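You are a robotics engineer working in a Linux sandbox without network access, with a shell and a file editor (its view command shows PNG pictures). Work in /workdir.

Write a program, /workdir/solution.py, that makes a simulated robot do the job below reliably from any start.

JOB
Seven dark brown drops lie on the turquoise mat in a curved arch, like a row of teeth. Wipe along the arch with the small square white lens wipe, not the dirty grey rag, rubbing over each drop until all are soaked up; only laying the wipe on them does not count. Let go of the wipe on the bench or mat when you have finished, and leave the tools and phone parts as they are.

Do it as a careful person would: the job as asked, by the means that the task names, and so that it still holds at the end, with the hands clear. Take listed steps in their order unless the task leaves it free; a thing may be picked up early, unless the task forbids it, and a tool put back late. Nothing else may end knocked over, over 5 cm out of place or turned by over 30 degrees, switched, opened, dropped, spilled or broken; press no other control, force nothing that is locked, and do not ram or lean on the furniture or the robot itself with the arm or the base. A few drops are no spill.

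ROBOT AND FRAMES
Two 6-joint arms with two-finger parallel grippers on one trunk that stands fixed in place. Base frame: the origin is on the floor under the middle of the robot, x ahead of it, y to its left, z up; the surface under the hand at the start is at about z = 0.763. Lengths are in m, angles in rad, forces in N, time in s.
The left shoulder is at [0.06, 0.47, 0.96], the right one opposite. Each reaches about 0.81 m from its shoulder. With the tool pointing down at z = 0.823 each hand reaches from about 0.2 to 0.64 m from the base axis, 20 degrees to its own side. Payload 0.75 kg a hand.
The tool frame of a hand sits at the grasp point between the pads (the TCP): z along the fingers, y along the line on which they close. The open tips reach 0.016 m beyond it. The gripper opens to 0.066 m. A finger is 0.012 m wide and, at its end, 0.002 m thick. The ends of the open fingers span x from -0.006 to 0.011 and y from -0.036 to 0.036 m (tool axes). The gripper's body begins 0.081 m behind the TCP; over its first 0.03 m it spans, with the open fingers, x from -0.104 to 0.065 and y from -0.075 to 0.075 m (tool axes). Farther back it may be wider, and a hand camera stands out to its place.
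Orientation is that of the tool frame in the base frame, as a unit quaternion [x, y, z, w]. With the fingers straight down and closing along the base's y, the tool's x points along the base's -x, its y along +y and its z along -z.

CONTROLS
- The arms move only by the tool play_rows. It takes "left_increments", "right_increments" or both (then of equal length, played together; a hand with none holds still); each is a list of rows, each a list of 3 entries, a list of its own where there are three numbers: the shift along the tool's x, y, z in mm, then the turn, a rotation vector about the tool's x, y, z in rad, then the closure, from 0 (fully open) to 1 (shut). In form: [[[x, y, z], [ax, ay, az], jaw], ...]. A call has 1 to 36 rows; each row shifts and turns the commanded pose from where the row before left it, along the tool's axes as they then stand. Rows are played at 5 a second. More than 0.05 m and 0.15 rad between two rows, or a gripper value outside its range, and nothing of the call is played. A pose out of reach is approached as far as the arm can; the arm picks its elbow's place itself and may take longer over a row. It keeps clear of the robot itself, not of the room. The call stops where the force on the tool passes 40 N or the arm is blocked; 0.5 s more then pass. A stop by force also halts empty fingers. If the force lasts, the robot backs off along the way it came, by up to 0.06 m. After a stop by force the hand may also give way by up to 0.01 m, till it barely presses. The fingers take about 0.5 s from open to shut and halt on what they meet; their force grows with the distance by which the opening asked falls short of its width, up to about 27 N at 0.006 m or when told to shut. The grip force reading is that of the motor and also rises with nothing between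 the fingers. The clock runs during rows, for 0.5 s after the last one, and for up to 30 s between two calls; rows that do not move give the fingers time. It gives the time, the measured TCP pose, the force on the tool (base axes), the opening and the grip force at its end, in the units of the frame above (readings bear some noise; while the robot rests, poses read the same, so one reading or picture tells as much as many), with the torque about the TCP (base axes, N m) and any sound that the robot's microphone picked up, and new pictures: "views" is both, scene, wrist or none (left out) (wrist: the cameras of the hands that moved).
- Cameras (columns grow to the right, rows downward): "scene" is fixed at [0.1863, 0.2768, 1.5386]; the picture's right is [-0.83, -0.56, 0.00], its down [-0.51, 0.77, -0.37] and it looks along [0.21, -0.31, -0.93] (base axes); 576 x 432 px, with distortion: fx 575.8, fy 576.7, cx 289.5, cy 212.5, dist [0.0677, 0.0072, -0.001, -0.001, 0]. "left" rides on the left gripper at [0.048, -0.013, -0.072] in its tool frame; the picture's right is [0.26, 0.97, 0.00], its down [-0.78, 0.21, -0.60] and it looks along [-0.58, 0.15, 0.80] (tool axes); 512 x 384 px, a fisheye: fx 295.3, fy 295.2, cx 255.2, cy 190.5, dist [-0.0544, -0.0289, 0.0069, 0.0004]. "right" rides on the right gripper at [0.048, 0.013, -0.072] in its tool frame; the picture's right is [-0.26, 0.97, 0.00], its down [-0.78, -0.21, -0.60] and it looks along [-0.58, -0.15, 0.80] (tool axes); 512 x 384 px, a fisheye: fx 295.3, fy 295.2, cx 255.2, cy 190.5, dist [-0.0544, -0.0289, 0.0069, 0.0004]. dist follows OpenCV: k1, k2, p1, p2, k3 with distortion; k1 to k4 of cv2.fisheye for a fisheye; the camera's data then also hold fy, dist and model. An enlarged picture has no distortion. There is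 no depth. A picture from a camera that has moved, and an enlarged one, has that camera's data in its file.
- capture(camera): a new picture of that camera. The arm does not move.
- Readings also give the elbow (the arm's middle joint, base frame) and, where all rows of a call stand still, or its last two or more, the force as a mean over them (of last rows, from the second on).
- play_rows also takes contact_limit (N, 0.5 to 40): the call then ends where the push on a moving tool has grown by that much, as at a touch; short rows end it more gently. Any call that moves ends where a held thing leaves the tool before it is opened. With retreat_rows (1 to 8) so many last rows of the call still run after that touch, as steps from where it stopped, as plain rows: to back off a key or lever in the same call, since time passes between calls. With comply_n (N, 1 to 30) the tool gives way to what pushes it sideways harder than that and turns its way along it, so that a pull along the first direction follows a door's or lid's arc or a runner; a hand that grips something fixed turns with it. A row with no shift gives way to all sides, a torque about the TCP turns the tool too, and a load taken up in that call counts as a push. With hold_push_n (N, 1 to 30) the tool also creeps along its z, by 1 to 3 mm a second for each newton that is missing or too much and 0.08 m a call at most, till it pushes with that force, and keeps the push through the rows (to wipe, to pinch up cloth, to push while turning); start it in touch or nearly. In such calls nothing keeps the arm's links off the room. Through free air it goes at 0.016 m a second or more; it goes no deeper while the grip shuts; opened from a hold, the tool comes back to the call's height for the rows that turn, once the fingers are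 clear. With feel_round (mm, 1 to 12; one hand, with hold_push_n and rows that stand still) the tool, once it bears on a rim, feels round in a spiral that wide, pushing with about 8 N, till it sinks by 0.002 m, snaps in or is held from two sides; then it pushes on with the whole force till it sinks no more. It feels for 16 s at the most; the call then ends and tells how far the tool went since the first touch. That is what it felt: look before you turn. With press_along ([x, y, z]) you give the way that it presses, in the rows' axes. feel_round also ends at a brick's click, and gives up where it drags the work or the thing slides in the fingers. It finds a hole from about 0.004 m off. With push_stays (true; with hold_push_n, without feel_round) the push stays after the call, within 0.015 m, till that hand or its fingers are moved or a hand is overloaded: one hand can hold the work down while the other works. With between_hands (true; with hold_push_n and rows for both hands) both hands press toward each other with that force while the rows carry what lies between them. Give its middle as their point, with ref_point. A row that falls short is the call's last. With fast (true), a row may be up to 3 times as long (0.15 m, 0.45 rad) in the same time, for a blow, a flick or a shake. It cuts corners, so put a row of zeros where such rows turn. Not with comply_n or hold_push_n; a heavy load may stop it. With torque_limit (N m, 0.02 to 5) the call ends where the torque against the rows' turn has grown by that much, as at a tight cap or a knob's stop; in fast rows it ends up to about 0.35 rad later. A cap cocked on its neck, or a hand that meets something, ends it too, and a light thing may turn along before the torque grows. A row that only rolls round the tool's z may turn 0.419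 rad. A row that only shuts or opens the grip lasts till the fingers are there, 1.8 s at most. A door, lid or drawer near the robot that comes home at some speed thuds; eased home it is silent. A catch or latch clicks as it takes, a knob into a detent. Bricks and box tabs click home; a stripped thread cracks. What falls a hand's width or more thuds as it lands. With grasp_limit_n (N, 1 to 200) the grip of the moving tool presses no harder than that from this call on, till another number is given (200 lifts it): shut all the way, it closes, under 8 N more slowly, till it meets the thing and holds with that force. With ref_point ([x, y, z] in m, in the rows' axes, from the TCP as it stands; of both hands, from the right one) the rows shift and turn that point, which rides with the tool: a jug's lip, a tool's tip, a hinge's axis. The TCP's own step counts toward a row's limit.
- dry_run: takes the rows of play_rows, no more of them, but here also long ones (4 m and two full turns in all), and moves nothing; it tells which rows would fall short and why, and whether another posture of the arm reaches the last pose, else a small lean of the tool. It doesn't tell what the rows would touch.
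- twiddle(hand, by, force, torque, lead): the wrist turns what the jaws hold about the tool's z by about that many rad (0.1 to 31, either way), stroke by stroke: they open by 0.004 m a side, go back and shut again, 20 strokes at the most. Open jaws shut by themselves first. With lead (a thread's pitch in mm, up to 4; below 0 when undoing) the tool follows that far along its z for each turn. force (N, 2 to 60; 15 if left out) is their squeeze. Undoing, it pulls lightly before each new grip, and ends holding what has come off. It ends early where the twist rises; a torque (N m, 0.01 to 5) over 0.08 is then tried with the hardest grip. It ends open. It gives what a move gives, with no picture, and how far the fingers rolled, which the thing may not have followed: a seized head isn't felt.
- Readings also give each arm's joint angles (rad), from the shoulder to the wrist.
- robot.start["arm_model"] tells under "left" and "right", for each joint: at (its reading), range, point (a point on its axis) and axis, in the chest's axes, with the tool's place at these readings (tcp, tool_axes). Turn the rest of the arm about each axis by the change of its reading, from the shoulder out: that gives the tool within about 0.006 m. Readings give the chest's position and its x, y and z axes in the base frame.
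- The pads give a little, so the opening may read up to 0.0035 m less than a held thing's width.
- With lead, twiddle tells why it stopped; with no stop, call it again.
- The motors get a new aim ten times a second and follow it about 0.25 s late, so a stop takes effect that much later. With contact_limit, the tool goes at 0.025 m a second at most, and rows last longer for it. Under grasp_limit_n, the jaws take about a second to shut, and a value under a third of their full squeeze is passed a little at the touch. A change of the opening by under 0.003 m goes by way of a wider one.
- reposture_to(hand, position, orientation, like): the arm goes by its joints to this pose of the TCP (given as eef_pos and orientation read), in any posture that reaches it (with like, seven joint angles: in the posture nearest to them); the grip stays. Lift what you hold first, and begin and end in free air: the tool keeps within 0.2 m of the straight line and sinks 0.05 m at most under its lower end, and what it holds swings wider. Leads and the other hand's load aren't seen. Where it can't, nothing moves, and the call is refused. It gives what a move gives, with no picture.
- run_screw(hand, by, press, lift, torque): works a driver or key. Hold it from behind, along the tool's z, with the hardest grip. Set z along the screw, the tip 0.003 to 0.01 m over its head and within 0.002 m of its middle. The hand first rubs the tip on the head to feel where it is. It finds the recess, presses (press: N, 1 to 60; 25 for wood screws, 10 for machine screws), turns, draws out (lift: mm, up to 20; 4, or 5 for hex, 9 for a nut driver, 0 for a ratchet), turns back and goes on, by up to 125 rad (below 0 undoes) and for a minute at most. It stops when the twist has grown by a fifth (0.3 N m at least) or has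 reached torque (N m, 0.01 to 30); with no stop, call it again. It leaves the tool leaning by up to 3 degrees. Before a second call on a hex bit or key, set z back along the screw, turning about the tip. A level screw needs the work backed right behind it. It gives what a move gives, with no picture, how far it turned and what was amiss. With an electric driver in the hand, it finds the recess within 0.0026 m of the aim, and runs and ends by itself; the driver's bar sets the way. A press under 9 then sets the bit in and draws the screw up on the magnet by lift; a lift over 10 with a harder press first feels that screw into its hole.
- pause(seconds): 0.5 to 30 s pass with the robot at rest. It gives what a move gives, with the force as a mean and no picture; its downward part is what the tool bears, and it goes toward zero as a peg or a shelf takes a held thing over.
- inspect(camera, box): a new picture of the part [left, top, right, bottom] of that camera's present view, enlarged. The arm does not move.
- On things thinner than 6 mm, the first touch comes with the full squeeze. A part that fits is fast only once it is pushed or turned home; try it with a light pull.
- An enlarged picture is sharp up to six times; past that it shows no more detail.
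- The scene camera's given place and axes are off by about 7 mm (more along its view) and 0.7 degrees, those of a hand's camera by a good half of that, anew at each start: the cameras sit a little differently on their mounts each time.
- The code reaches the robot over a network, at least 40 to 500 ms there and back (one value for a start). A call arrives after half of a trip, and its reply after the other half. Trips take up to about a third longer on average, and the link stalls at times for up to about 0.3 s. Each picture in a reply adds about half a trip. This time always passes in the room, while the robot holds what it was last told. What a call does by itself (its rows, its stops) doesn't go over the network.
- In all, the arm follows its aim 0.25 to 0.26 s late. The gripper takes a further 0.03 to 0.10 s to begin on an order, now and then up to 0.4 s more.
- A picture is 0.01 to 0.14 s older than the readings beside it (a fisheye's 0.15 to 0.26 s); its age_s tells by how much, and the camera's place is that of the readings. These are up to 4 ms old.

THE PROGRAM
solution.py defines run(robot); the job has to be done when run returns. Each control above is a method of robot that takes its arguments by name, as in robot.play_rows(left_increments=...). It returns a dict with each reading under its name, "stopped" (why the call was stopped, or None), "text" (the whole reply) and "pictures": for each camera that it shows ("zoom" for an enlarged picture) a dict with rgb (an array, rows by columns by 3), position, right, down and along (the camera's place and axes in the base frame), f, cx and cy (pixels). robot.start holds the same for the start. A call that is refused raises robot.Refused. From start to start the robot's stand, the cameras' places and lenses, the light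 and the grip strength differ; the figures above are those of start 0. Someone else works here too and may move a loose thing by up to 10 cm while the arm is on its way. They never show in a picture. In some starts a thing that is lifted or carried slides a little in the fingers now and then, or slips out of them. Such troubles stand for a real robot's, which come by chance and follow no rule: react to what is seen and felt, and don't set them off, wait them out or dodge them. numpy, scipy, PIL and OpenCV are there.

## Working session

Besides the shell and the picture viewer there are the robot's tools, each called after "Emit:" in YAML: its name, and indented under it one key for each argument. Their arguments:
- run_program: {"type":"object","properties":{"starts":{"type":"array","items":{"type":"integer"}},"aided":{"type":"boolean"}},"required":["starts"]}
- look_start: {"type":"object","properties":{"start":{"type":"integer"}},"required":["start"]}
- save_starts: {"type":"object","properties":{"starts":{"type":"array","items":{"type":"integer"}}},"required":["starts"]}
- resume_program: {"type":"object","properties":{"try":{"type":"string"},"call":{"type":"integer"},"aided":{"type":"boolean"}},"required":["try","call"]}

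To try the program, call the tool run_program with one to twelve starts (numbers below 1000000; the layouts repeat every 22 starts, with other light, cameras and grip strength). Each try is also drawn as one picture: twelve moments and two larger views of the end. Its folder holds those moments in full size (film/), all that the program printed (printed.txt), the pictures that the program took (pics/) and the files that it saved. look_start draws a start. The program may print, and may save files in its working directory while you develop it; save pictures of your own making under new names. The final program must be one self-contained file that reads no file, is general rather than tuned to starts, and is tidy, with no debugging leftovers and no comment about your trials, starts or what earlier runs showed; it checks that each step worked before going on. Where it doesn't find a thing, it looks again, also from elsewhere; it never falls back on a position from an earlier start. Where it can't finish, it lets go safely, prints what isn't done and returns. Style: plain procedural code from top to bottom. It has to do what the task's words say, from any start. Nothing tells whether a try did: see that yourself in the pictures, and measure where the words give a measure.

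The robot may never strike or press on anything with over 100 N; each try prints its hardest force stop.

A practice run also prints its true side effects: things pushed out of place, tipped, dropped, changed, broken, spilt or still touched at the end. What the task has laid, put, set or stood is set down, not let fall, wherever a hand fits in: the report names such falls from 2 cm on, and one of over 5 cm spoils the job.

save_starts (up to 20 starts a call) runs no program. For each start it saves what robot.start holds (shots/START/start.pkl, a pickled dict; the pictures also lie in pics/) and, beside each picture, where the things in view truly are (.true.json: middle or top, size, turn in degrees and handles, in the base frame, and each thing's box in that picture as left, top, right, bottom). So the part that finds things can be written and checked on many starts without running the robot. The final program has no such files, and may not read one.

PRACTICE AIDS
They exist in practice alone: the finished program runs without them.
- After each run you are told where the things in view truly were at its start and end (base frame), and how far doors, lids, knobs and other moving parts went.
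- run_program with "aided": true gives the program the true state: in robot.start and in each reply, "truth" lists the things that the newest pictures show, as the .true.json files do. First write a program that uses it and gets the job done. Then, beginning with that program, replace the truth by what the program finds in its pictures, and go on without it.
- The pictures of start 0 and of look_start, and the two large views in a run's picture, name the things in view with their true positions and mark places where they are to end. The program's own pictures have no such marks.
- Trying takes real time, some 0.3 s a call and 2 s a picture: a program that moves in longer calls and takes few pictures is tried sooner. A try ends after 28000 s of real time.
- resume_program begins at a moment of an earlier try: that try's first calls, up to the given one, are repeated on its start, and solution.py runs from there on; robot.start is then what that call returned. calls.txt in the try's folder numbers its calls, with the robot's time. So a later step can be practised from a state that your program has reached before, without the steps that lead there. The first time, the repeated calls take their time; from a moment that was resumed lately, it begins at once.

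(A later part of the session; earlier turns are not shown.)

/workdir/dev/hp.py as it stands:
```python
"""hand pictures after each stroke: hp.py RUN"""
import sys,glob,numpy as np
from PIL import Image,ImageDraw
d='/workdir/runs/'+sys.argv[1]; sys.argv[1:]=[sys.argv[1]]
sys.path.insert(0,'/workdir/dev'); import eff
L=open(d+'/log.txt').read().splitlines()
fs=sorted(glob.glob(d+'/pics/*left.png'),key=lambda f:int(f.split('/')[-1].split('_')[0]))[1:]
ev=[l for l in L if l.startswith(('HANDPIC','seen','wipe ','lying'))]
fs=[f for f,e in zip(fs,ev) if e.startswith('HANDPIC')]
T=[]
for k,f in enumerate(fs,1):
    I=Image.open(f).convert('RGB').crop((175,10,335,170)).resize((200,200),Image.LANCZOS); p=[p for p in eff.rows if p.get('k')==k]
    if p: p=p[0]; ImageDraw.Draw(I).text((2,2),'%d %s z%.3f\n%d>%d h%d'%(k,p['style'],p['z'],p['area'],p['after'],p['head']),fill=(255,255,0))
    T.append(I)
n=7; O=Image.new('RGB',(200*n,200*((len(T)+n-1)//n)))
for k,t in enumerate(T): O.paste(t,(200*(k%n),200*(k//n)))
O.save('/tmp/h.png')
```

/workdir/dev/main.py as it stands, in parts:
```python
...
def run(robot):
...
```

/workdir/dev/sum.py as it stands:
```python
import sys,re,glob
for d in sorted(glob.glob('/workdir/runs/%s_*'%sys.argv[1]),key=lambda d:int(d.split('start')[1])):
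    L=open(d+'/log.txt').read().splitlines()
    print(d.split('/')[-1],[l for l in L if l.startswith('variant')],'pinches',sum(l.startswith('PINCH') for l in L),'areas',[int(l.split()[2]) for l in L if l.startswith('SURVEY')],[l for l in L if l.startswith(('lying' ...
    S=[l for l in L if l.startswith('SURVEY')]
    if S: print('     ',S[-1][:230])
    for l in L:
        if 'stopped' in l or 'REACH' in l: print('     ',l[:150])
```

Emit:
run_program:
  starts: [40,41,44,45]

```text
start 40: the program ran to its end; ended at 309 s after 129 calls; force stops 0; side effects: none; picture: runs/043_start40/film.png
truly, at the start (base frame, m): lens wipe middle [0.39, 0.24, 0.764], its own corners [[0.365, 0.292, 0.767], [0.343, 0.206, 0.763], [0.415, 0.189, 0.764], [0.436, 0.274, 0.766]], 100% lying open; steel spatula middle [0.358, -0.054, 0.765], turned 54.0 degrees; black tweezers arm middle [0.396, -0.049, 0.767], turned to 3.0 degrees (shut 3.0, open 0.0); black tweezers middle [0.403, -0.045, 0.764], turned 29.0 degrees; glue syringe plunger middle [0.417, -0.058, 0.766], slid to 0.0 (shut 0.0, open 0.019); glue syringe middle [0.449, -0.039, 0.766], turned -150.0 degrees; glue crumb middle [0.347, -0.119, 0.764], turned -90.0 degrees; steel spudger middle [0.442, -0.08, 0.766], turned 23.0 degrees; flux syringe plunger middle [0.387, -0.14, 0.766], slid to 0.0 (shut 0.0, open 0.019); flux syringe middle [0.424, -0.129, 0.766], turned -164.0 degrees; tape scrap middle [0.49, -0.014, 0.763], turned -90.0 degrees; contact strip middle [0.338, 0.429, 0.76], turned -90.0 degrees; contact strip middle [0.344, 0.427, 0.76], turned -90.0 degrees; steel tweezers arm middle [0.413, -0.158, 0.767], turned to 3.0 degrees (shut 3.0, open 0.0); steel tweezers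 middle [0.419, -0.156, 0.764], turned 16.0 degrees; tape wad middle [0.341, 0.442, 0.761], turned -90.0 degrees
truly, at the end (base frame, m): lens wipe middle [0.382, 0.231, 0.764], its own corners [[0.373, 0.237, 0.765], [0.365, 0.235, 0.763], [0.38, 0.232, 0.763], [0.38, 0.241, 0.763]], 12% lying open; contact strip middle [0.344, 0.427, 0.76], turned -90.0 degrees; contact strip middle [0.338, 0.429, 0.76], turned -90.0 degrees; tape wad middle [0.341, 0.442, 0.761], turned -90.0 degrees; laminator lid middle [0.436, 0.602, 0.861], turned to -0.0 degrees (shut 0.0, open 100.0); new screen middle [0.443, 0.38, 0.769], turned -178.0 degrees; open phone frame middle [0.435, 0.378, 0.765], turned 179.0 degrees; backlight panel middle [0.427, 0.375, 0.761], turned -177.0 degrees; film tab middle [0.397, 0.336, 0.76], turned -90.0 degrees; vacuum laminator middle [0.435, 0.602, 0.806], turned -90.0 degrees; side key middle [0.447, 0.287, 0.766], turned -90.0 degrees; charging port flex middle [0.484, 0.266, 0.766], turned -118.0 degrees; frame clip middle [0.491, 0.277, 0.765], turned -90.0 degrees; okay key middle [0.562, 0.386, 0.774], slid to -0.0 (shut 0.0, open 0.001); keypad phone middle [0.561, 0.374, 0.767], turned -94.0 degrees; toothbrush head middle [0.473, 0.244, 0.769], turned -43.0 degrees
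truly, parts that move: black tweezers arm turns from 3 (shut) to 0 (open) degrees: 3 at the start, 3 to 3 on the way, 3 at the end; glue syringe plunger slides from 0 (shut) to 19 (open) mm: 0 at the start, 0 to 0 on the way, 0 at the end; flux syringe plunger slides from 0 (shut) to 19 (open) mm: 0 at the start, 0 to 0 on the way, 0 at the end; steel tweezers arm turns from 3 (shut) to 0 (open) degrees: 3 at the start, 3 to 3 on the way, 3 at the end; laminator power switch turns from -12 (shut) to 12 (open) degrees: -12 at the start, -12 to -12 on the way, -12 at the end; laminator lid turns from 0 (shut) to 100 (open) degrees: -0 at the start, -0 to -0 on the way, -0 at the end; laminator start button slides from 0 (shut) to 2 (open) mm: -0 at the start, -0 to -0 on the way, -0 at the end; spray pump slides from 0 (shut) to 6 (open) mm: -0 at the start, -0 to -0 on the way, -0 at the end
Not done: 3 droplet(s), 34 mm2 in all, are left on the mat.

start 41: the program ran to its end; ended at 369 s after 146 calls; force stops 0; side effects: none; picture: runs/043_start41/film.png
truly, at the start (base frame, m): lens wipe middle [0.39, 0.24, 0.764], its own corners [[0.365, 0.292, 0.767], [0.343, 0.206, 0.763], [0.415, 0.189, 0.764], [0.436, 0.274, 0.766]], 100% lying open; steel spatula middle [0.358, -0.054, 0.765], turned 54.0 degrees; black tweezers arm middle [0.396, -0.049, 0.767], turned to 3.0 degrees (shut 3.0, open 0.0); black tweezers middle [0.403, -0.045, 0.764], turned 29.0 degrees; glue crumb middle [0.347, -0.119, 0.764], turned -90.0 degrees; glue syringe plunger middle [0.417, -0.058, 0.766], slid to 0.0 (shut 0.0, open 0.019); glue syringe middle [0.449, -0.039, 0.766], turned -150.0 degrees; flux syringe plunger middle [0.387, -0.14, 0.766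], slid to 0.0 (shut 0.0, open 0.019); steel spudger middle [0.442, -0.08, 0.766], turned 23.0 degrees; flux syringe middle [0.424, -0.129, 0.766], turned -164.0 degrees; data plug middle [0.341, -0.181, 0.768], turned 165.0 degrees; film tab middle [0.397, 0.336, 0.76], turned -90.0 degrees; steel tweezers arm middle [0.413, -0.158, 0.767], turned to 3.0 degrees (shut 3.0, open 0.0); steel tweezers middle [0.419, -0.156, 0.764], turned 16.0 degrees; new screen middle [0.443, 0.38, 0.769], turned -178.0 degrees; backlight panel middle [0.427, 0.375, 0.761], turned -177.0 degrees
truly, at the end (base frame, m): lens wipe middle [0.371, 0.261, 0.764], its own corners [[0.369, 0.266, 0.764], [0.36, 0.265, 0.764], [0.366, 0.265, 0.763], [0.375, 0.265, 0.763]], 6% lying open; contact strip middle [0.344, 0.427, 0.76], turned -90.0 degrees; contact strip middle [0.338, 0.429, 0.76], turned -90.0 degrees; tape wad middle [0.341, 0.442, 0.761], turned -90.0 degrees; laminator lid middle [0.436, 0.602, 0.861], turned to -0.0 degrees (shut 0.0, open 100.0); new screen middle [0.443, 0.38, 0.769], turned -178.0 degrees; open phone frame middle [0.435, 0.378, 0.765], turned 179.0 degrees; backlight panel middle [0.427, 0.375, 0.761], turned -177.0 degrees; laminator power switch middle [0.297, 0.575, 0.809], turned to -12.0 degrees (shut -12.0, open 12.0); film tab middle [0.397, 0.336, 0.76], turned -90.0 degrees; vacuum laminator middle [0.435, 0.602, 0.806], turned -90.0 degrees; side key middle [0.447, 0.287, 0.766], turned -90.0 degrees; foil scrap middle [0.532, 0.439, 0.76], turned -90.0 degrees; six key middle [0.551, 0.404, 0.774], slid to -0.0 (shut 0.0, open 0.001); nine key middle [0.551, 0.411, 0.774], slid to -0.0 (shut 0.0, open 0.001); three key middle [0.55, 0.397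, 0.774], slid to -0.0 (shut 0.0, open 0.001)
truly, parts that move: black tweezers arm turns from 3 (shut) to 0 (open) degrees: 3 at the start, 3 to 3 on the way, 3 at the end; glue syringe plunger slides from 0 (shut) to 19 (open) mm: 0 at the start, 0 to 0 on the way, 0 at the end; flux syringe plunger slides from 0 (shut) to 19 (open) mm: 0 at the start, 0 to 0 on the way, 0 at the end; steel tweezers arm turns from 3 (shut) to 0 (open) degrees: 3 at the start, 3 to 3 on the way, 3 at the end; spray pump slides from 0 (shut) to 6 (open) mm: -0 at the start, -0 to -0 on the way, -0 at the end; laminator lid turns from 0 (shut) to 100 (open) degrees: -0 at the start, -0 to -0 on the way, -0 at the end; laminator power switch turns from -12 (shut) to 12 (open) degrees: -12 at the start, -12 to -12 on the way, -12 at the end; six key slides from 0 (shut) to 1 (open) mm: -0 at the start, -0 to -0 on the way, -0 at the end
Not done: 7 droplet(s), 435 mm2 in all, are left on the mat.

start 44: the program ran to its end; ended at 306 s after 162 calls; force stops 0; side effects: none; picture: runs/043_start44/film.png
truly, at the start (base frame, m): lens wipe middle [0.39, 0.19, 0.764], its own corners [[0.365, 0.242, 0.767], [0.343, 0.157, 0.763], [0.415, 0.139, 0.764], [0.436, 0.224, 0.766]], 100% lying open; contact strip middle [0.338, 0.379, 0.76], turned -90.0 degrees; contact strip middle [0.343, 0.377, 0.76], turned -90.0 degrees; tape wad middle [0.341, 0.392, 0.761], turned -90.0 degrees; film tab middle [0.397, 0.286, 0.76], turned -90.0 degrees; new screen middle [0.442, 0.33, 0.769], turned -178.0 degrees; backlight panel middle [0.426, 0.325, 0.761], turned -177.0 degrees; open phone frame middle [0.435, 0.328, 0.765], turned 179.0 degrees; black tweezers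 arm middle [0.396, -0.099, 0.767], turned to 3.0 degrees (shut 3.0, open 0.0); steel spatula middle [0.358, -0.104, 0.765], turned 54.0 degrees; black tweezers middle [0.403, -0.095, 0.764], turned 29.0 degrees; glue syringe plunger middle [0.417, -0.107, 0.766], slid to 0.0 (shut 0.0, open 0.019); glue syringe middle [0.449, -0.089, 0.766], turned -150.0 degrees; laminator power switch middle [0.297, 0.525, 0.809], turned to -12.0 degrees (shut -12.0, open 12.0); tape scrap middle [0.49, -0.064, 0.763], turned -90.0 degrees; steel spudger middle [0.442, -0.13, 0.766], turned 23.0 degrees
truly, at the end (base frame, m): lens wipe middle [0.4, 0.213, 0.765], its own corners [[0.393, 0.214, 0.763], [0.398, 0.212, 0.768], [0.41, 0.224, 0.768], [0.396, 0.209, 0.767]], 6% lying open; laminator lid middle [0.436, 0.552, 0.861], turned to -0.0 degrees (shut 0.0, open 100.0); tape wad middle [0.341, 0.392, 0.761], turned -90.0 degrees; contact strip middle [0.343, 0.377, 0.76], turned -90.0 degrees; contact strip middle [0.338, 0.379, 0.76], turned -90.0 degrees; vacuum laminator middle [0.435, 0.552, 0.806], turned -90.0 degrees; new screen middle [0.442, 0.33, 0.769], turned -178.0 degrees; open phone frame middle [0.435, 0.328, 0.765], turned 179.0 degrees; backlight panel middle [0.426, 0.325, 0.761], turned -177.0 degrees; film tab middle [0.397, 0.286, 0.76], turned -90.0 degrees; foil scrap middle [0.532, 0.389, 0.76], turned -90.0 degrees; plastic spacer middle [0.537, 0.399, 0.761], turned -90.0 degrees; hash key middle [0.552, 0.367, 0.774], slid to -0.0 (shut 0.0, open 0.001); nine key middle [0.551, 0.361, 0.774], slid to -0.0 (shut 0.0, open 0.001); six key middle [0.55, 0.354, 0.774], slid to -0.0 (shut 0.0, open 0.001); three key middle [0.55, 0.347, 0.774], slid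 to -0.0 (shut 0.0, open 0.001)
truly, parts that move: black tweezers arm turns from 3 (shut) to 0 (open) degrees: 3 at the start, 3 to 3 on the way, 3 at the end; glue syringe plunger slides from 0 (shut) to 19 (open) mm: 0 at the start, 0 to 0 on the way, 0 at the end; laminator power switch turns from -12 (shut) to 12 (open) degrees: -12 at the start, -12 to -12 on the way, -12 at the end; laminator lid turns from 0 (shut) to 100 (open) degrees: -0 at the start, -0 to -0 on the way, -0 at the end; laminator start button slides from 0 (shut) to 2 (open) mm: -0 at the start, -0 to -0 on the way, -0 at the end; spray pump slides from 0 (shut) to 6 (open) mm: -0 at the start, -0 to -0 on the way, -0 at the end; okay key slides from 0 (shut) to 1 (open) mm: -0 at the start, -0 to -0 on the way, -0 at the end; hash key slides from 0 (shut) to 1 (open) mm: -0 at the start, -0 to -0 on the way, -0 at the end
Not done: 3 droplet(s), 326 mm2 in all, are left on the mat.
Not done: the wipe was let go, but is not seen lying on the mat.

start 45: the program ran to its end; ended at 267 s after 111 calls; force stops 0; side effects: none; picture: runs/043_start45/film.png
truly, at the start (base frame, m): lens wipe middle [0.34, 0.24, 0.764], its own corners [[0.315, 0.292, 0.767], [0.293, 0.207, 0.763], [0.365, 0.189, 0.764], [0.386, 0.274, 0.766]], 100% lying open; steel spatula middle [0.308, -0.054, 0.765], turned 54.0 degrees; black tweezers arm middle [0.346, -0.049, 0.767], turned to 3.0 degrees (shut 3.0, open 0.0); black tweezers middle [0.353, -0.045, 0.764], turned 29.0 degrees; glue syringe plunger middle [0.367, -0.057, 0.766], slid to 0.0 (shut 0.0, open 0.019); glue syringe middle [0.399, -0.039, 0.766], turned -150.0 degrees; laminator lid middle [0.386, 0.602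, 0.861], turned to -0.0 degrees (shut 0.0, open 100.0); glue crumb middle [0.297, -0.119, 0.764], turned -90.0 degrees; steel spudger middle [0.392, -0.08, 0.766], turned 23.0 degrees; tape scrap middle [0.44, -0.014, 0.763], turned -90.0 degrees; flux syringe plunger middle [0.337, -0.14, 0.766], slid to 0.0 (shut 0.0, open 0.019); crumpled tape middle [0.469, 0.019, 0.773], turned -91.0 degrees; flux syringe middle [0.374, -0.129, 0.766], turned -164.0 degrees; memory card middle [0.461, 0.066, 0.763], turned -90.0 degrees; plastic disc middle [0.441, 0.12, 0.763], turned -90.0 degrees; spray pump middle [0.585, 0.427, 0.924], slid to -0.0 (shut 0.0, open 0.006)
truly, at the end (base frame, m): lens wipe middle [0.327, 0.241, 0.764], its own corners [[0.31, 0.236, 0.763], [0.316, 0.234, 0.763], [0.336, 0.235, 0.763], [0.325, 0.249, 0.763]], 11% lying open; laminator lid middle [0.386, 0.602, 0.861], turned to -0.0 degrees (shut 0.0, open 100.0); new screen middle [0.392, 0.38, 0.769], turned -178.0 degrees; spray pump middle [0.585, 0.427, 0.924], slid to -0.0 (shut 0.0, open 0.006); open phone frame middle [0.385, 0.378, 0.765], turned 179.0 degrees; backlight panel middle [0.376, 0.375, 0.761], turned -177.0 degrees; contact strip middle [0.293, 0.427, 0.76], turned -90.0 degrees; tape wad middle [0.291, 0.442, 0.761], turned -90.0 degrees; contact strip middle [0.288, 0.429, 0.76], turned -90.0 degrees; film tab middle [0.347, 0.336, 0.76], turned -90.0 degrees; vacuum laminator middle [0.385, 0.602, 0.806], turned -90.0 degrees; laminator power switch middle [0.247, 0.575, 0.809], turned to -12.0 degrees (shut -12.0, open 12.0); plastic spacer middle [0.487, 0.449, 0.761], turned -90.0 degrees; side key middle [0.397, 0.287, 0.766], turned -90.0 degrees; keypad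 phone middle [0.511, 0.374, 0.767], turned -94.0 degrees; frame clip middle [0.441, 0.277, 0.765], turned -90.0 degrees
truly, parts that move: black tweezers arm turns from 3 (shut) to 0 (open) degrees: 3 at the start, 3 to 3 on the way, 3 at the end; glue syringe plunger slides from 0 (shut) to 19 (open) mm: 0 at the start, 0 to 0 on the way, 0 at the end; laminator lid turns from 0 (shut) to 100 (open) degrees: -0 at the start, -0 to -0 on the way, -0 at the end; flux syringe plunger slides from 0 (shut) to 19 (open) mm: 0 at the start, 0 to 0 on the way, 0 at the end; spray pump slides from 0 (shut) to 6 (open) mm: -0 at the start, -0 to -0 on the way, -0 at the end; laminator power switch turns from -12 (shut) to 12 (open) degrees: -12 at the start, -12 to -12 on the way, -12 at the end; laminator start button slides from 0 (shut) to 2 (open) mm: -0 at the start, -0 to -0 on the way, -0 at the end; steel tweezers arm turns from 3 (shut) to 0 (open) degrees: 3 at the start, 3 to 3 on the way, 3 at the end
Not done: 2 droplet(s), 40 mm2 in all, are left on the mat.
```

```bash
cd /workdir; python dev/sum.py 042 | cut -c1-330
```

```text
(no output)
```

```bash
cd /workdir; python dev/sum.py 043 | cut -c1-330; python dev/eff.py 043; python - <<'E'
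import subprocess
from PIL import Image
O=Image.new('RGB',(1400,1600))
for i,s in enumerate((40,41,44,45)):
    subprocess.run(['python','dev/hp.py','043_start%d'%s]); O.paste(Image.open('/tmp/h.png').crop((0,0,1400,400)),(0,400*i))
O.resize((1050,1200),Image.LANCZOS).save('/tmp/h1.png')
E
```

```text
043_start40 ['variant 0'] pinches 1 areas [291, 173, 83, 49, 21, 34] ['lying [0.387, 0.2334] [0.378, 0.2299]']
      SURVEY area 34 [(26, 0.45, 0.049), (5, 0.453, 0.122), (3, 0.449, 0.038)]
043_start41 ['variant 1'] pinches 1 areas [671, 487, 636, 505, 502, 435] ['lying [0.4095, 0.272] [0.3713, 0.2217]', 'lying [0.3683, 0.2526] [0.3713, 0.2217]']
      SURVEY area 435 [(157, 0.4, 0.105), (101, 0.385, 0.078), (50, 0.439, 0.042), (47, 0.442, 0.103), (45, 0.41, 0.037), (28, 0.423, 0.054), (7, 0.372, 0.073)]
043_start44 ['variant 2'] pinches 1 areas [434, 392, 286, 303, 329, 326] ['lying [0.423, 0.2314] [0.3763, 0.178]', 'lying [0.3898, 0.2147] [0.3763, 0.178]', 'lying [0.4065, 0.2158] [0.3763, 0.178]', 'lying [0.4064, 0.2154] [0.3763, 0.178]']
      SURVEY area 326 [(158, 0.373, 0.11), (94, 0.429, 0.009), (73, 0.373, -0.034)]
043_start45 ['variant 3'] pinches 1 areas [366, 82, 37, 34, 40, 40] ['lying [0.3262, 0.2394] [0.3195, 0.2301]']
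      SURVEY area 40 [(26, 0.275, -0.015), (13, 0.372, 0.062)]
STYLE (0.0, 0.0)
  start41 r2 k 4 out -1.00 head 130 z 0.7807  301 ->   0  *** 
  start44 r5 k12 out -1.00 head 130 z 0.7786  156 -> 158   
  start41 r1 k 2 out -0.99 head 140 z 0.7810  612 ->   0  *** 
  start41 r3 k 9 out -0.99 head 140 z 0.7800  125 -> 114   
  start41 r5 k13 out -0.94 head 150 z 0.7804  199 -> 101  * 
  start41 r3 k 8 out -0.89 head 160 z 0.7809  147 -> 150   
  start41 r4 k12 out -0.86 head 160 z 0.7807  114 ->   0  *** 
  start41 r2 k 5 out -0.60 head  80 z 0.7812  132 -> 147   
  start41 r1 k 3 out -0.56 head  80 z 0.7824   59 ->  55   
  start41 r5 k14 out -0.45 head  70 z 0.7811  146 -> 157   
  start44 r1 k 3 out -0.40 head  60 z 0.7793   79 ->  76   
  start41 r3 k 7 out -0.32 head  60 z 0.7807  310 ->   0  *** 
  start44 r1 k 2 out -0.01 head 220 z 0.7780  276 -> 257   
  start44 r5 k13 out  0.02 head  30 z 0.7789  133 ->  73  * 
  start44 r3 k 9 out  0.15 head  30 z 0.7787   27 ->  46   
  start41 r5 k15 out  0.15 head 230 z 0.7804   52 ->  28  * 
  start41 r4 k11 out  0.15 head 230 z 0.7804  116 ->  52  * 
  start44 r1 k 4 out  0.20 head 230 z 0.7777   65 ->  46  * 
  start44 r2 k 6 out  0.23 head 230 z 0.7776   76 ->   0  *** 
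  start41 r4 k10 out  0.29 head 240 z 0.7810  150 -> 146   
  start44 r4 k10 out  0.32 head 240 z 0.7772  166 -> 156   
  start44 r5 k14 out  0.32 head  20 z 0.7781   37 ->  94   
  start44 r2 k 7 out  0.32 head  20 z 0.7787   46 ->  27  * 
  start44 r3 k 8 out  0.36 head  20 z 0.7789  172 -> 166   
  start44 r4 k11 out  0.36 head 240 z 0.7782   46 ->  37   
  start41 r2 k 6 out  0.96 head 300 z 0.7829   55 ->  55   
  start44 r2 k 5 out  1.00 head 310 z 0.7772  257 -> 172  * 
STYLE (0.0, 0.008)
  start45 r2 k 7 out -0.99 head 120 z 0.7880   14 ->   0  *** 
  start45 r1 k 3 out -0.96 head 110 z 0.7892  126 ->   0  *** 
  start45 r2 k 6 out -0.93 head 110 z 0.7888   22 ->   0  *** 
  start40 r1 k 2 out -0.85 head 100 z 0.7869  181 ->  81  * 
  start45 r5 k10 out -0.83 head  80 z 0.7816   33 ->  26   
  start45 r1 k 4 out -0.82 head  90 z 0.7885   19 ->   0  *** 
  start40 r3 k 8 out -0.79 head 100 z 0.7882   52 ->  20  *** 
  start45 r3 k 8 out -0.77 head  90 z 0.7855    6 ->   4  * 
  start40 r3 k 9 out -0.76 head  90 z 0.7850   22 ->   0  *** 
  start45 r2 k 5 out -0.71 head  70 z 0.7870   31 ->  31   
  start40 r1 k 3 out -0.67 head  90 z 0.7868   56 ->  40  * 
  start40 r2 k 6 out -0.62 head  80 z 0.7873   52 ->   0  *** 
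  start40 r3 k10 out -0.24 head 220 z 0.7853    9 ->  18   
  start40 r2 k 5 out -0.04 head 220 z 0.7838   81 ->   0  *** 
  start40 r1 k 4 out  0.25 head 240 z 0.7828   54 ->   0  *** 
  start45 r4 k 9 out  0.34 head 240 z 0.7829    4 ->   7   
  start45 r1 k 2 out  0.40 head 240 z 0.7825  220 ->   0  *** 
  start40 r4 k13 out  0.77 head 270 z 0.7845   11 ->   0  *** 
  start45 r5 k11 out  0.94 head 330 z 0.7830    7 ->   0  *** 
  start40 r5 k14 out  0.95 head 300 z 0.7817   21 ->   5  *** 
  start40 r4 k11 out  0.95 head 300 z 0.7819   20 ->   0  *** 
  start40 r2 k 7 out  0.95 head 300 z 0.7821   40 ->  52   
  start40 r4 k12 out  1.00 head 320 z 0.7850   18 ->   0  *** 
```

View /tmp/h1.png

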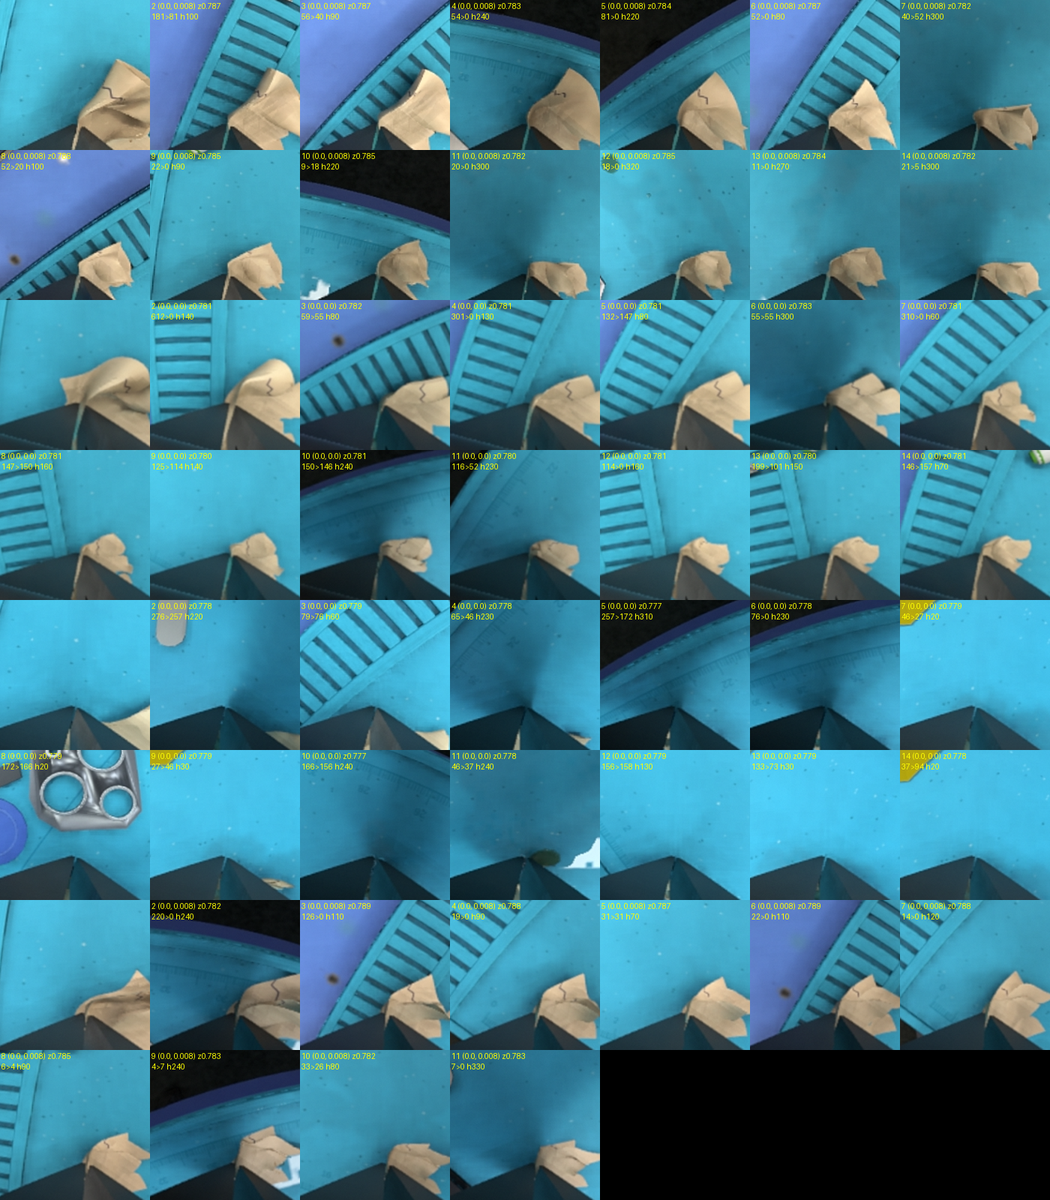

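```bash
cd /workdir; python dev/ov.py 043_start40:2: 043_start45:2: | grep -v '^   '
```

```text
043_start40/2 n 3 area 248 aOD 189 near sites 160
043_start40/3 n 3 area 135 aOD 102 near sites 102
043_start40/4 n 3 area 56 aOD 32 near sites 29
043_start40/5 n 3 area 26 aOD 14 near sites 4
043_start40/6 n 1 area 14 aOD 6 near sites 6
043_start40/7 n 0 area 0 aOD 0 near sites 0
043_start45/2 n 3 area 268 aOD 263 near sites 94
043_start45/3 n 2 area 14 aOD 11 near sites 7
043_start45/4 n 0 area 0 aOD 0 near sites 0
043_start45/5 n 0 area 0 aOD 0 near sites 0
043_start45/6 n 0 area 0 aOD 0 near sites 0
043_start45/7 n 0 area 0 aOD 0 near sites 0
```

View /tmp/o.png

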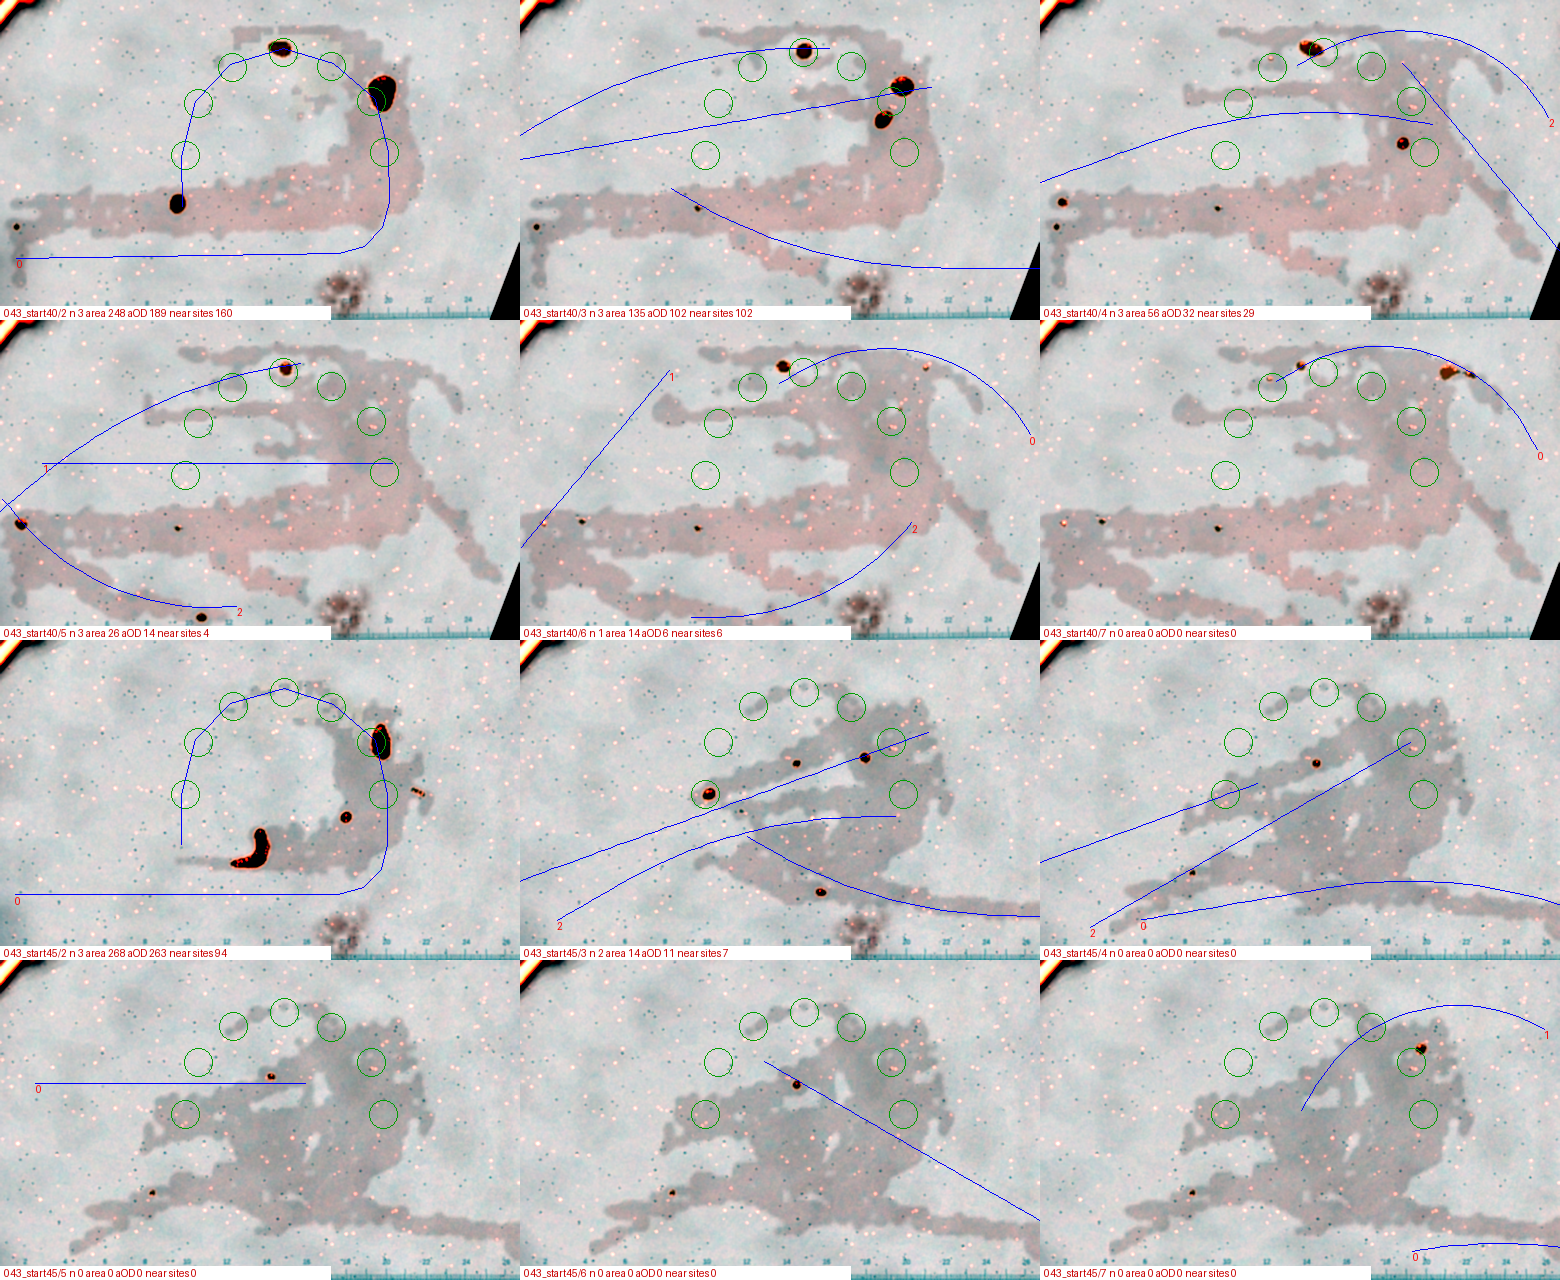

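Emit:
resume_program:
  try: "041_start44"
  call: 96

```text
start 44: the program ran to its end; ended at 299 s after 36 calls; force stops 1, the hardest at 46 N; side effects: wipe is still touched; picture: runs/044_start44/film.png
truly, at the start (base frame, m): lens wipe middle [0.39, 0.19, 0.764], its own corners [[0.365, 0.242, 0.767], [0.343, 0.157, 0.763], [0.415, 0.139, 0.764], [0.436, 0.224, 0.766]], 100% lying open; contact strip middle [0.338, 0.379, 0.76], turned -90.0 degrees; contact strip middle [0.343, 0.377, 0.76], turned -90.0 degrees; tape wad middle [0.341, 0.392, 0.761], turned -90.0 degrees; film tab middle [0.397, 0.286, 0.76], turned -90.0 degrees; new screen middle [0.442, 0.33, 0.769], turned -178.0 degrees; backlight panel middle [0.426, 0.325, 0.761], turned -177.0 degrees; open phone frame middle [0.435, 0.328, 0.765], turned 179.0 degrees; black tweezers arm middle [0.396, -0.099, 0.767], turned to 3.0 degrees (shut 3.0, open 0.0); steel spatula middle [0.358, -0.104, 0.765], turned 54.0 degrees; black tweezers middle [0.403, -0.095, 0.764], turned 29.0 degrees; glue syringe plunger middle [0.417, -0.107, 0.766], slid to 0.0 (shut 0.0, open 0.019); glue syringe middle [0.449, -0.089, 0.766], turned -150.0 degrees; laminator power switch middle [0.297, 0.525, 0.809], turned to -12.0 degrees (shut -12.0, open 12.0); tape scrap middle [0.49, -0.064, 0.763], turned -90.0 degrees; steel spudger middle [0.442, -0.13, 0.766], turned 23.0 degrees
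truly, at the end (base frame, m): lens wipe middle [0.425, 0.027, 0.817], its own corners [[0.426, 0.025, 0.825], [0.422, 0.02, 0.808], [0.428, 0.027, 0.802], [0.426, 0.025, 0.827]], 7% lying open; memory card middle [0.511, 0.016, 0.763], turned -90.0 degrees; liner strip middle [0.518, 0.035, 0.763], turned -90.0 degrees; glue tab middle [0.521, 0.012, 0.763], turned -90.0 degrees; camera bezel middle [0.497, 0.104, 0.764], turned -90.0 degrees; thermal pad middle [0.529, 0.022, 0.768], turned -90.0 degrees; plastic pry disc middle [0.52, 0.079, 0.766], turned -90.0 degrees; crumpled tape middle [0.519, -0.031, 0.773], turned -91.0 degrees; port bracket middle [0.553, 0.046, 0.768], turned -92.0 degrees; shield plate middle [0.549, 0.013, 0.764], turned -90.0 degrees; plastic shim middle [0.52, 0.118, 0.764], turned -90.0 degrees; glue syringe middle [0.449, -0.089, 0.766], turned -150.0 degrees; shield can middle [0.55, 0.067, 0.764], turned -90.0 degrees; mesh cover middle [0.555, 0.064, 0.765], turned -90.0 degrees; round pry pick middle [0.513, 0.138, 0.764], turned -90.0 degrees; black tweezers arm middle [0.396, -0.099, 0.767], turned to 3.0 degrees (shut 3.0, open 0.0)
truly, parts that move: black tweezers arm turns from 3 (shut) to 0 (open) degrees: 3 at the start, 3 to 3 on the way, 3 at the end; glue syringe plunger slides from 0 (shut) to 19 (open) mm: 0 at the start, 0 to 0 on the way, 0 at the end; laminator power switch turns from -12 (shut) to 12 (open) degrees: -12 at the start, -12 to -12 on the way, -12 at the end; laminator lid turns from 0 (shut) to 100 (open) degrees: -0 at the start, -0 to -0 on the way, -0 at the end; laminator start button slides from 0 (shut) to 2 (open) mm: -0 at the start, -0 to -0 on the way, -0 at the end; spray pump slides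 from 0 (shut) to 6 (open) mm: -0 at the start, -0 to -0 on the way, -0 at the end; okay key slides from 0 (shut) to 1 (open) mm: -0 at the start, -0 to -0 on the way, -0 at the end; flux syringe plunger slides from 0 (shut) to 19 (open) mm: 0 at the start, 0 to 0 on the way, 0 at the end
```

```bash
cd /workdir; cut -c1-420 runs/044_start44/log.txt | grep -v '^$' | head -90 | grep -v '^left_\|^right_\|^chest\|^time' | cut -c1-260; ls runs/044_start44/pics
```

```text
    2  t 199.1 [0.4723, 0.0362, 0.8512] [1.0, -1.0, -1.0] [-0.04, -0.37, 0.52] F [-1.8, 2.0, -7.8] open 0.0019   
    9  t 201.5 [0.3905, 0.2211, 0.8647] [-5.0, 7.0, -11.0] [-0.7, 0.0, 0.0] F [14.5, -5.5, -6.9] open 0.0019   
    23  t 204.2 [0.4084, 0.167, 0.8695] [29.0, -98.0, -36.0] [0.0, 0.0, -2.96] F [1.9, -2.5, 0.7] open 0.0019 stopped in row 11 (left hand): the force on the tool passed its limit at 46 N (the readings are from after the stop); the commanded pose is now the me
TEXT time: 204.2
left joints allow a turn about the tool's z of: [2.094, -4.014]
stops so far: 1, the hardest at 46 N
stopped in row 11 (left hand): the force on the tool passed its limit at 46 N (the readings are from after the stop); the commanded pose is now the measured one
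    15  t 207.8 [0.4375, 0.0713, 0.8377] [-1.0, -2.0, -4.0] [0.0, 0.0, -2.96] F [-18.0, 19.3, -0.1] open 0.0019   
    6  t 209.6 [0.3237, -0.0177, 0.8323] [-1.0, -5.0, 18.0] [-0.1, -0.05, -2.17] F [9.1, -16.1, -4.5] open 0.0019   
    17  t 213.6 [0.3848, 0.2265, 0.8492] [1.0, 2.0, 5.0] [-0.7, 0.0, 0.0] F [12.6, -4.6, -7.6] open 0.0019   
    15  t 217.1 [0.4252, 0.0321, 0.8369] [-1.0, -2.0, -3.0] [-0.06, -0.05, 1.9] F [-15.9, 20.3, 0.4] open 0.0019   
PAUSE time: 220.7
stops so far: 1, the hardest at 46 N
    11  t 223.4 [0.4717, 0.0396, 0.8326] [1.0, -5.0, 17.0] [-0.04, -0.37, 0.52] F [17.0, -20.6, -3.0] open 0.0019   
    9  t 225.8 [0.3842, 0.2275, 0.8466] [2.0, 1.0, 7.0] [-0.7, 0.0, 0.0] F [13.8, -5.7, -8.2] open 0.0019   
    23  t 231.0 [0.438, 0.0726, 0.8368] [-1.0, -4.0, -3.0] [0.0, 0.0, -2.96] F [-17.6, 19.4, 0.5] open 0.0019   
    6  t 232.9 [0.3235, -0.0168, 0.8316] [-1.0, -6.0, 18.0] [-0.1, -0.05, -2.17] F [1.8, -3.5, -6.9] open 0.0019   
    17  t 236.8 [0.3845, 0.2267, 0.8496] [2.0, 1.0, 4.0] [-0.7, 0.0, 0.0] F [12.5, -5.7, -7.1] open 0.0019   
    15  t 240.4 [0.4241, 0.0334, 0.8369] [-0.0, -3.0, -3.0] [-0.06, -0.05, 1.9] F [-14.3, 20.9, 0.7] open 0.0019   
PAUSE time: 244.0
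stops so far: 1, the hardest at 46 N
    15  t 247.5 [0.3787, 0.1721, 0.8255] [1.0, -2.0, 9.0] [0.0, 0.0, 0.0] F [13.2, -12.5, -4.6] open 0.0019   
    4  t 248.9 [0.3822, 0.1692, 0.7965] [-2.0, 1.0, -7.0] [0.0, 0.0, 0.0] F [2.4, -2.5, 5.8] open 0.0019   
    3  t 250.3 [0.3823, 0.1691, 0.7954] [-2.0, 1.0, -6.0] [0.0, 0.0, 0.0] F [2.5, -3.2, 5.0] open 0.0132   
    3  t 251.6 [0.3821, 0.1693, 0.7949] [-2.0, 1.0, -6.0] [0.0, 0.0, 0.0] F [4.5, -3.6, 5.0] open 0.0329   
    2  t 252.6 [0.3847, 0.1754, 0.821] [5.0, -5.0, 13.0] [0.0, 0.0, 0.0] F [-2.3, 1.0, -8.9] open 0.066   
EMPTY
    7  t 254.7 [0.4734, 0.0402, 0.8521] [-0.0, -5.0, -2.0] [-0.04, -0.37, 0.52] F [-15.1, 19.5, 0.4] open 0.0   
    9  t 257.0 [0.3863, 0.2276, 0.8483] [-0.0, 0.0, 6.0] [-0.7, 0.0, 0.0] F [13.8, -4.8, -7.7] open 0.0   
    23  t 262.2 [0.4379, 0.0722, 0.8364] [-1.0, -3.0, -2.0] [0.0, 0.0, -2.96] F [-17.8, 18.6, -0.4] open 0.0   
    6  t 263.9 [0.324, -0.0183, 0.8311] [-1.0, -5.0, 19.0] [-0.1, -0.05, -2.17] F [13.4, -24.1, -3.3] open 0.0   
    17  t 268.0 [0.3848, 0.2287, 0.8486] [1.0, -1.0, 5.0] [-0.7, 0.0, 0.0] F [12.9, -6.0, -7.3] open 0.0   
127_left.json
127_left.png
149_left.json
149_left.png
```

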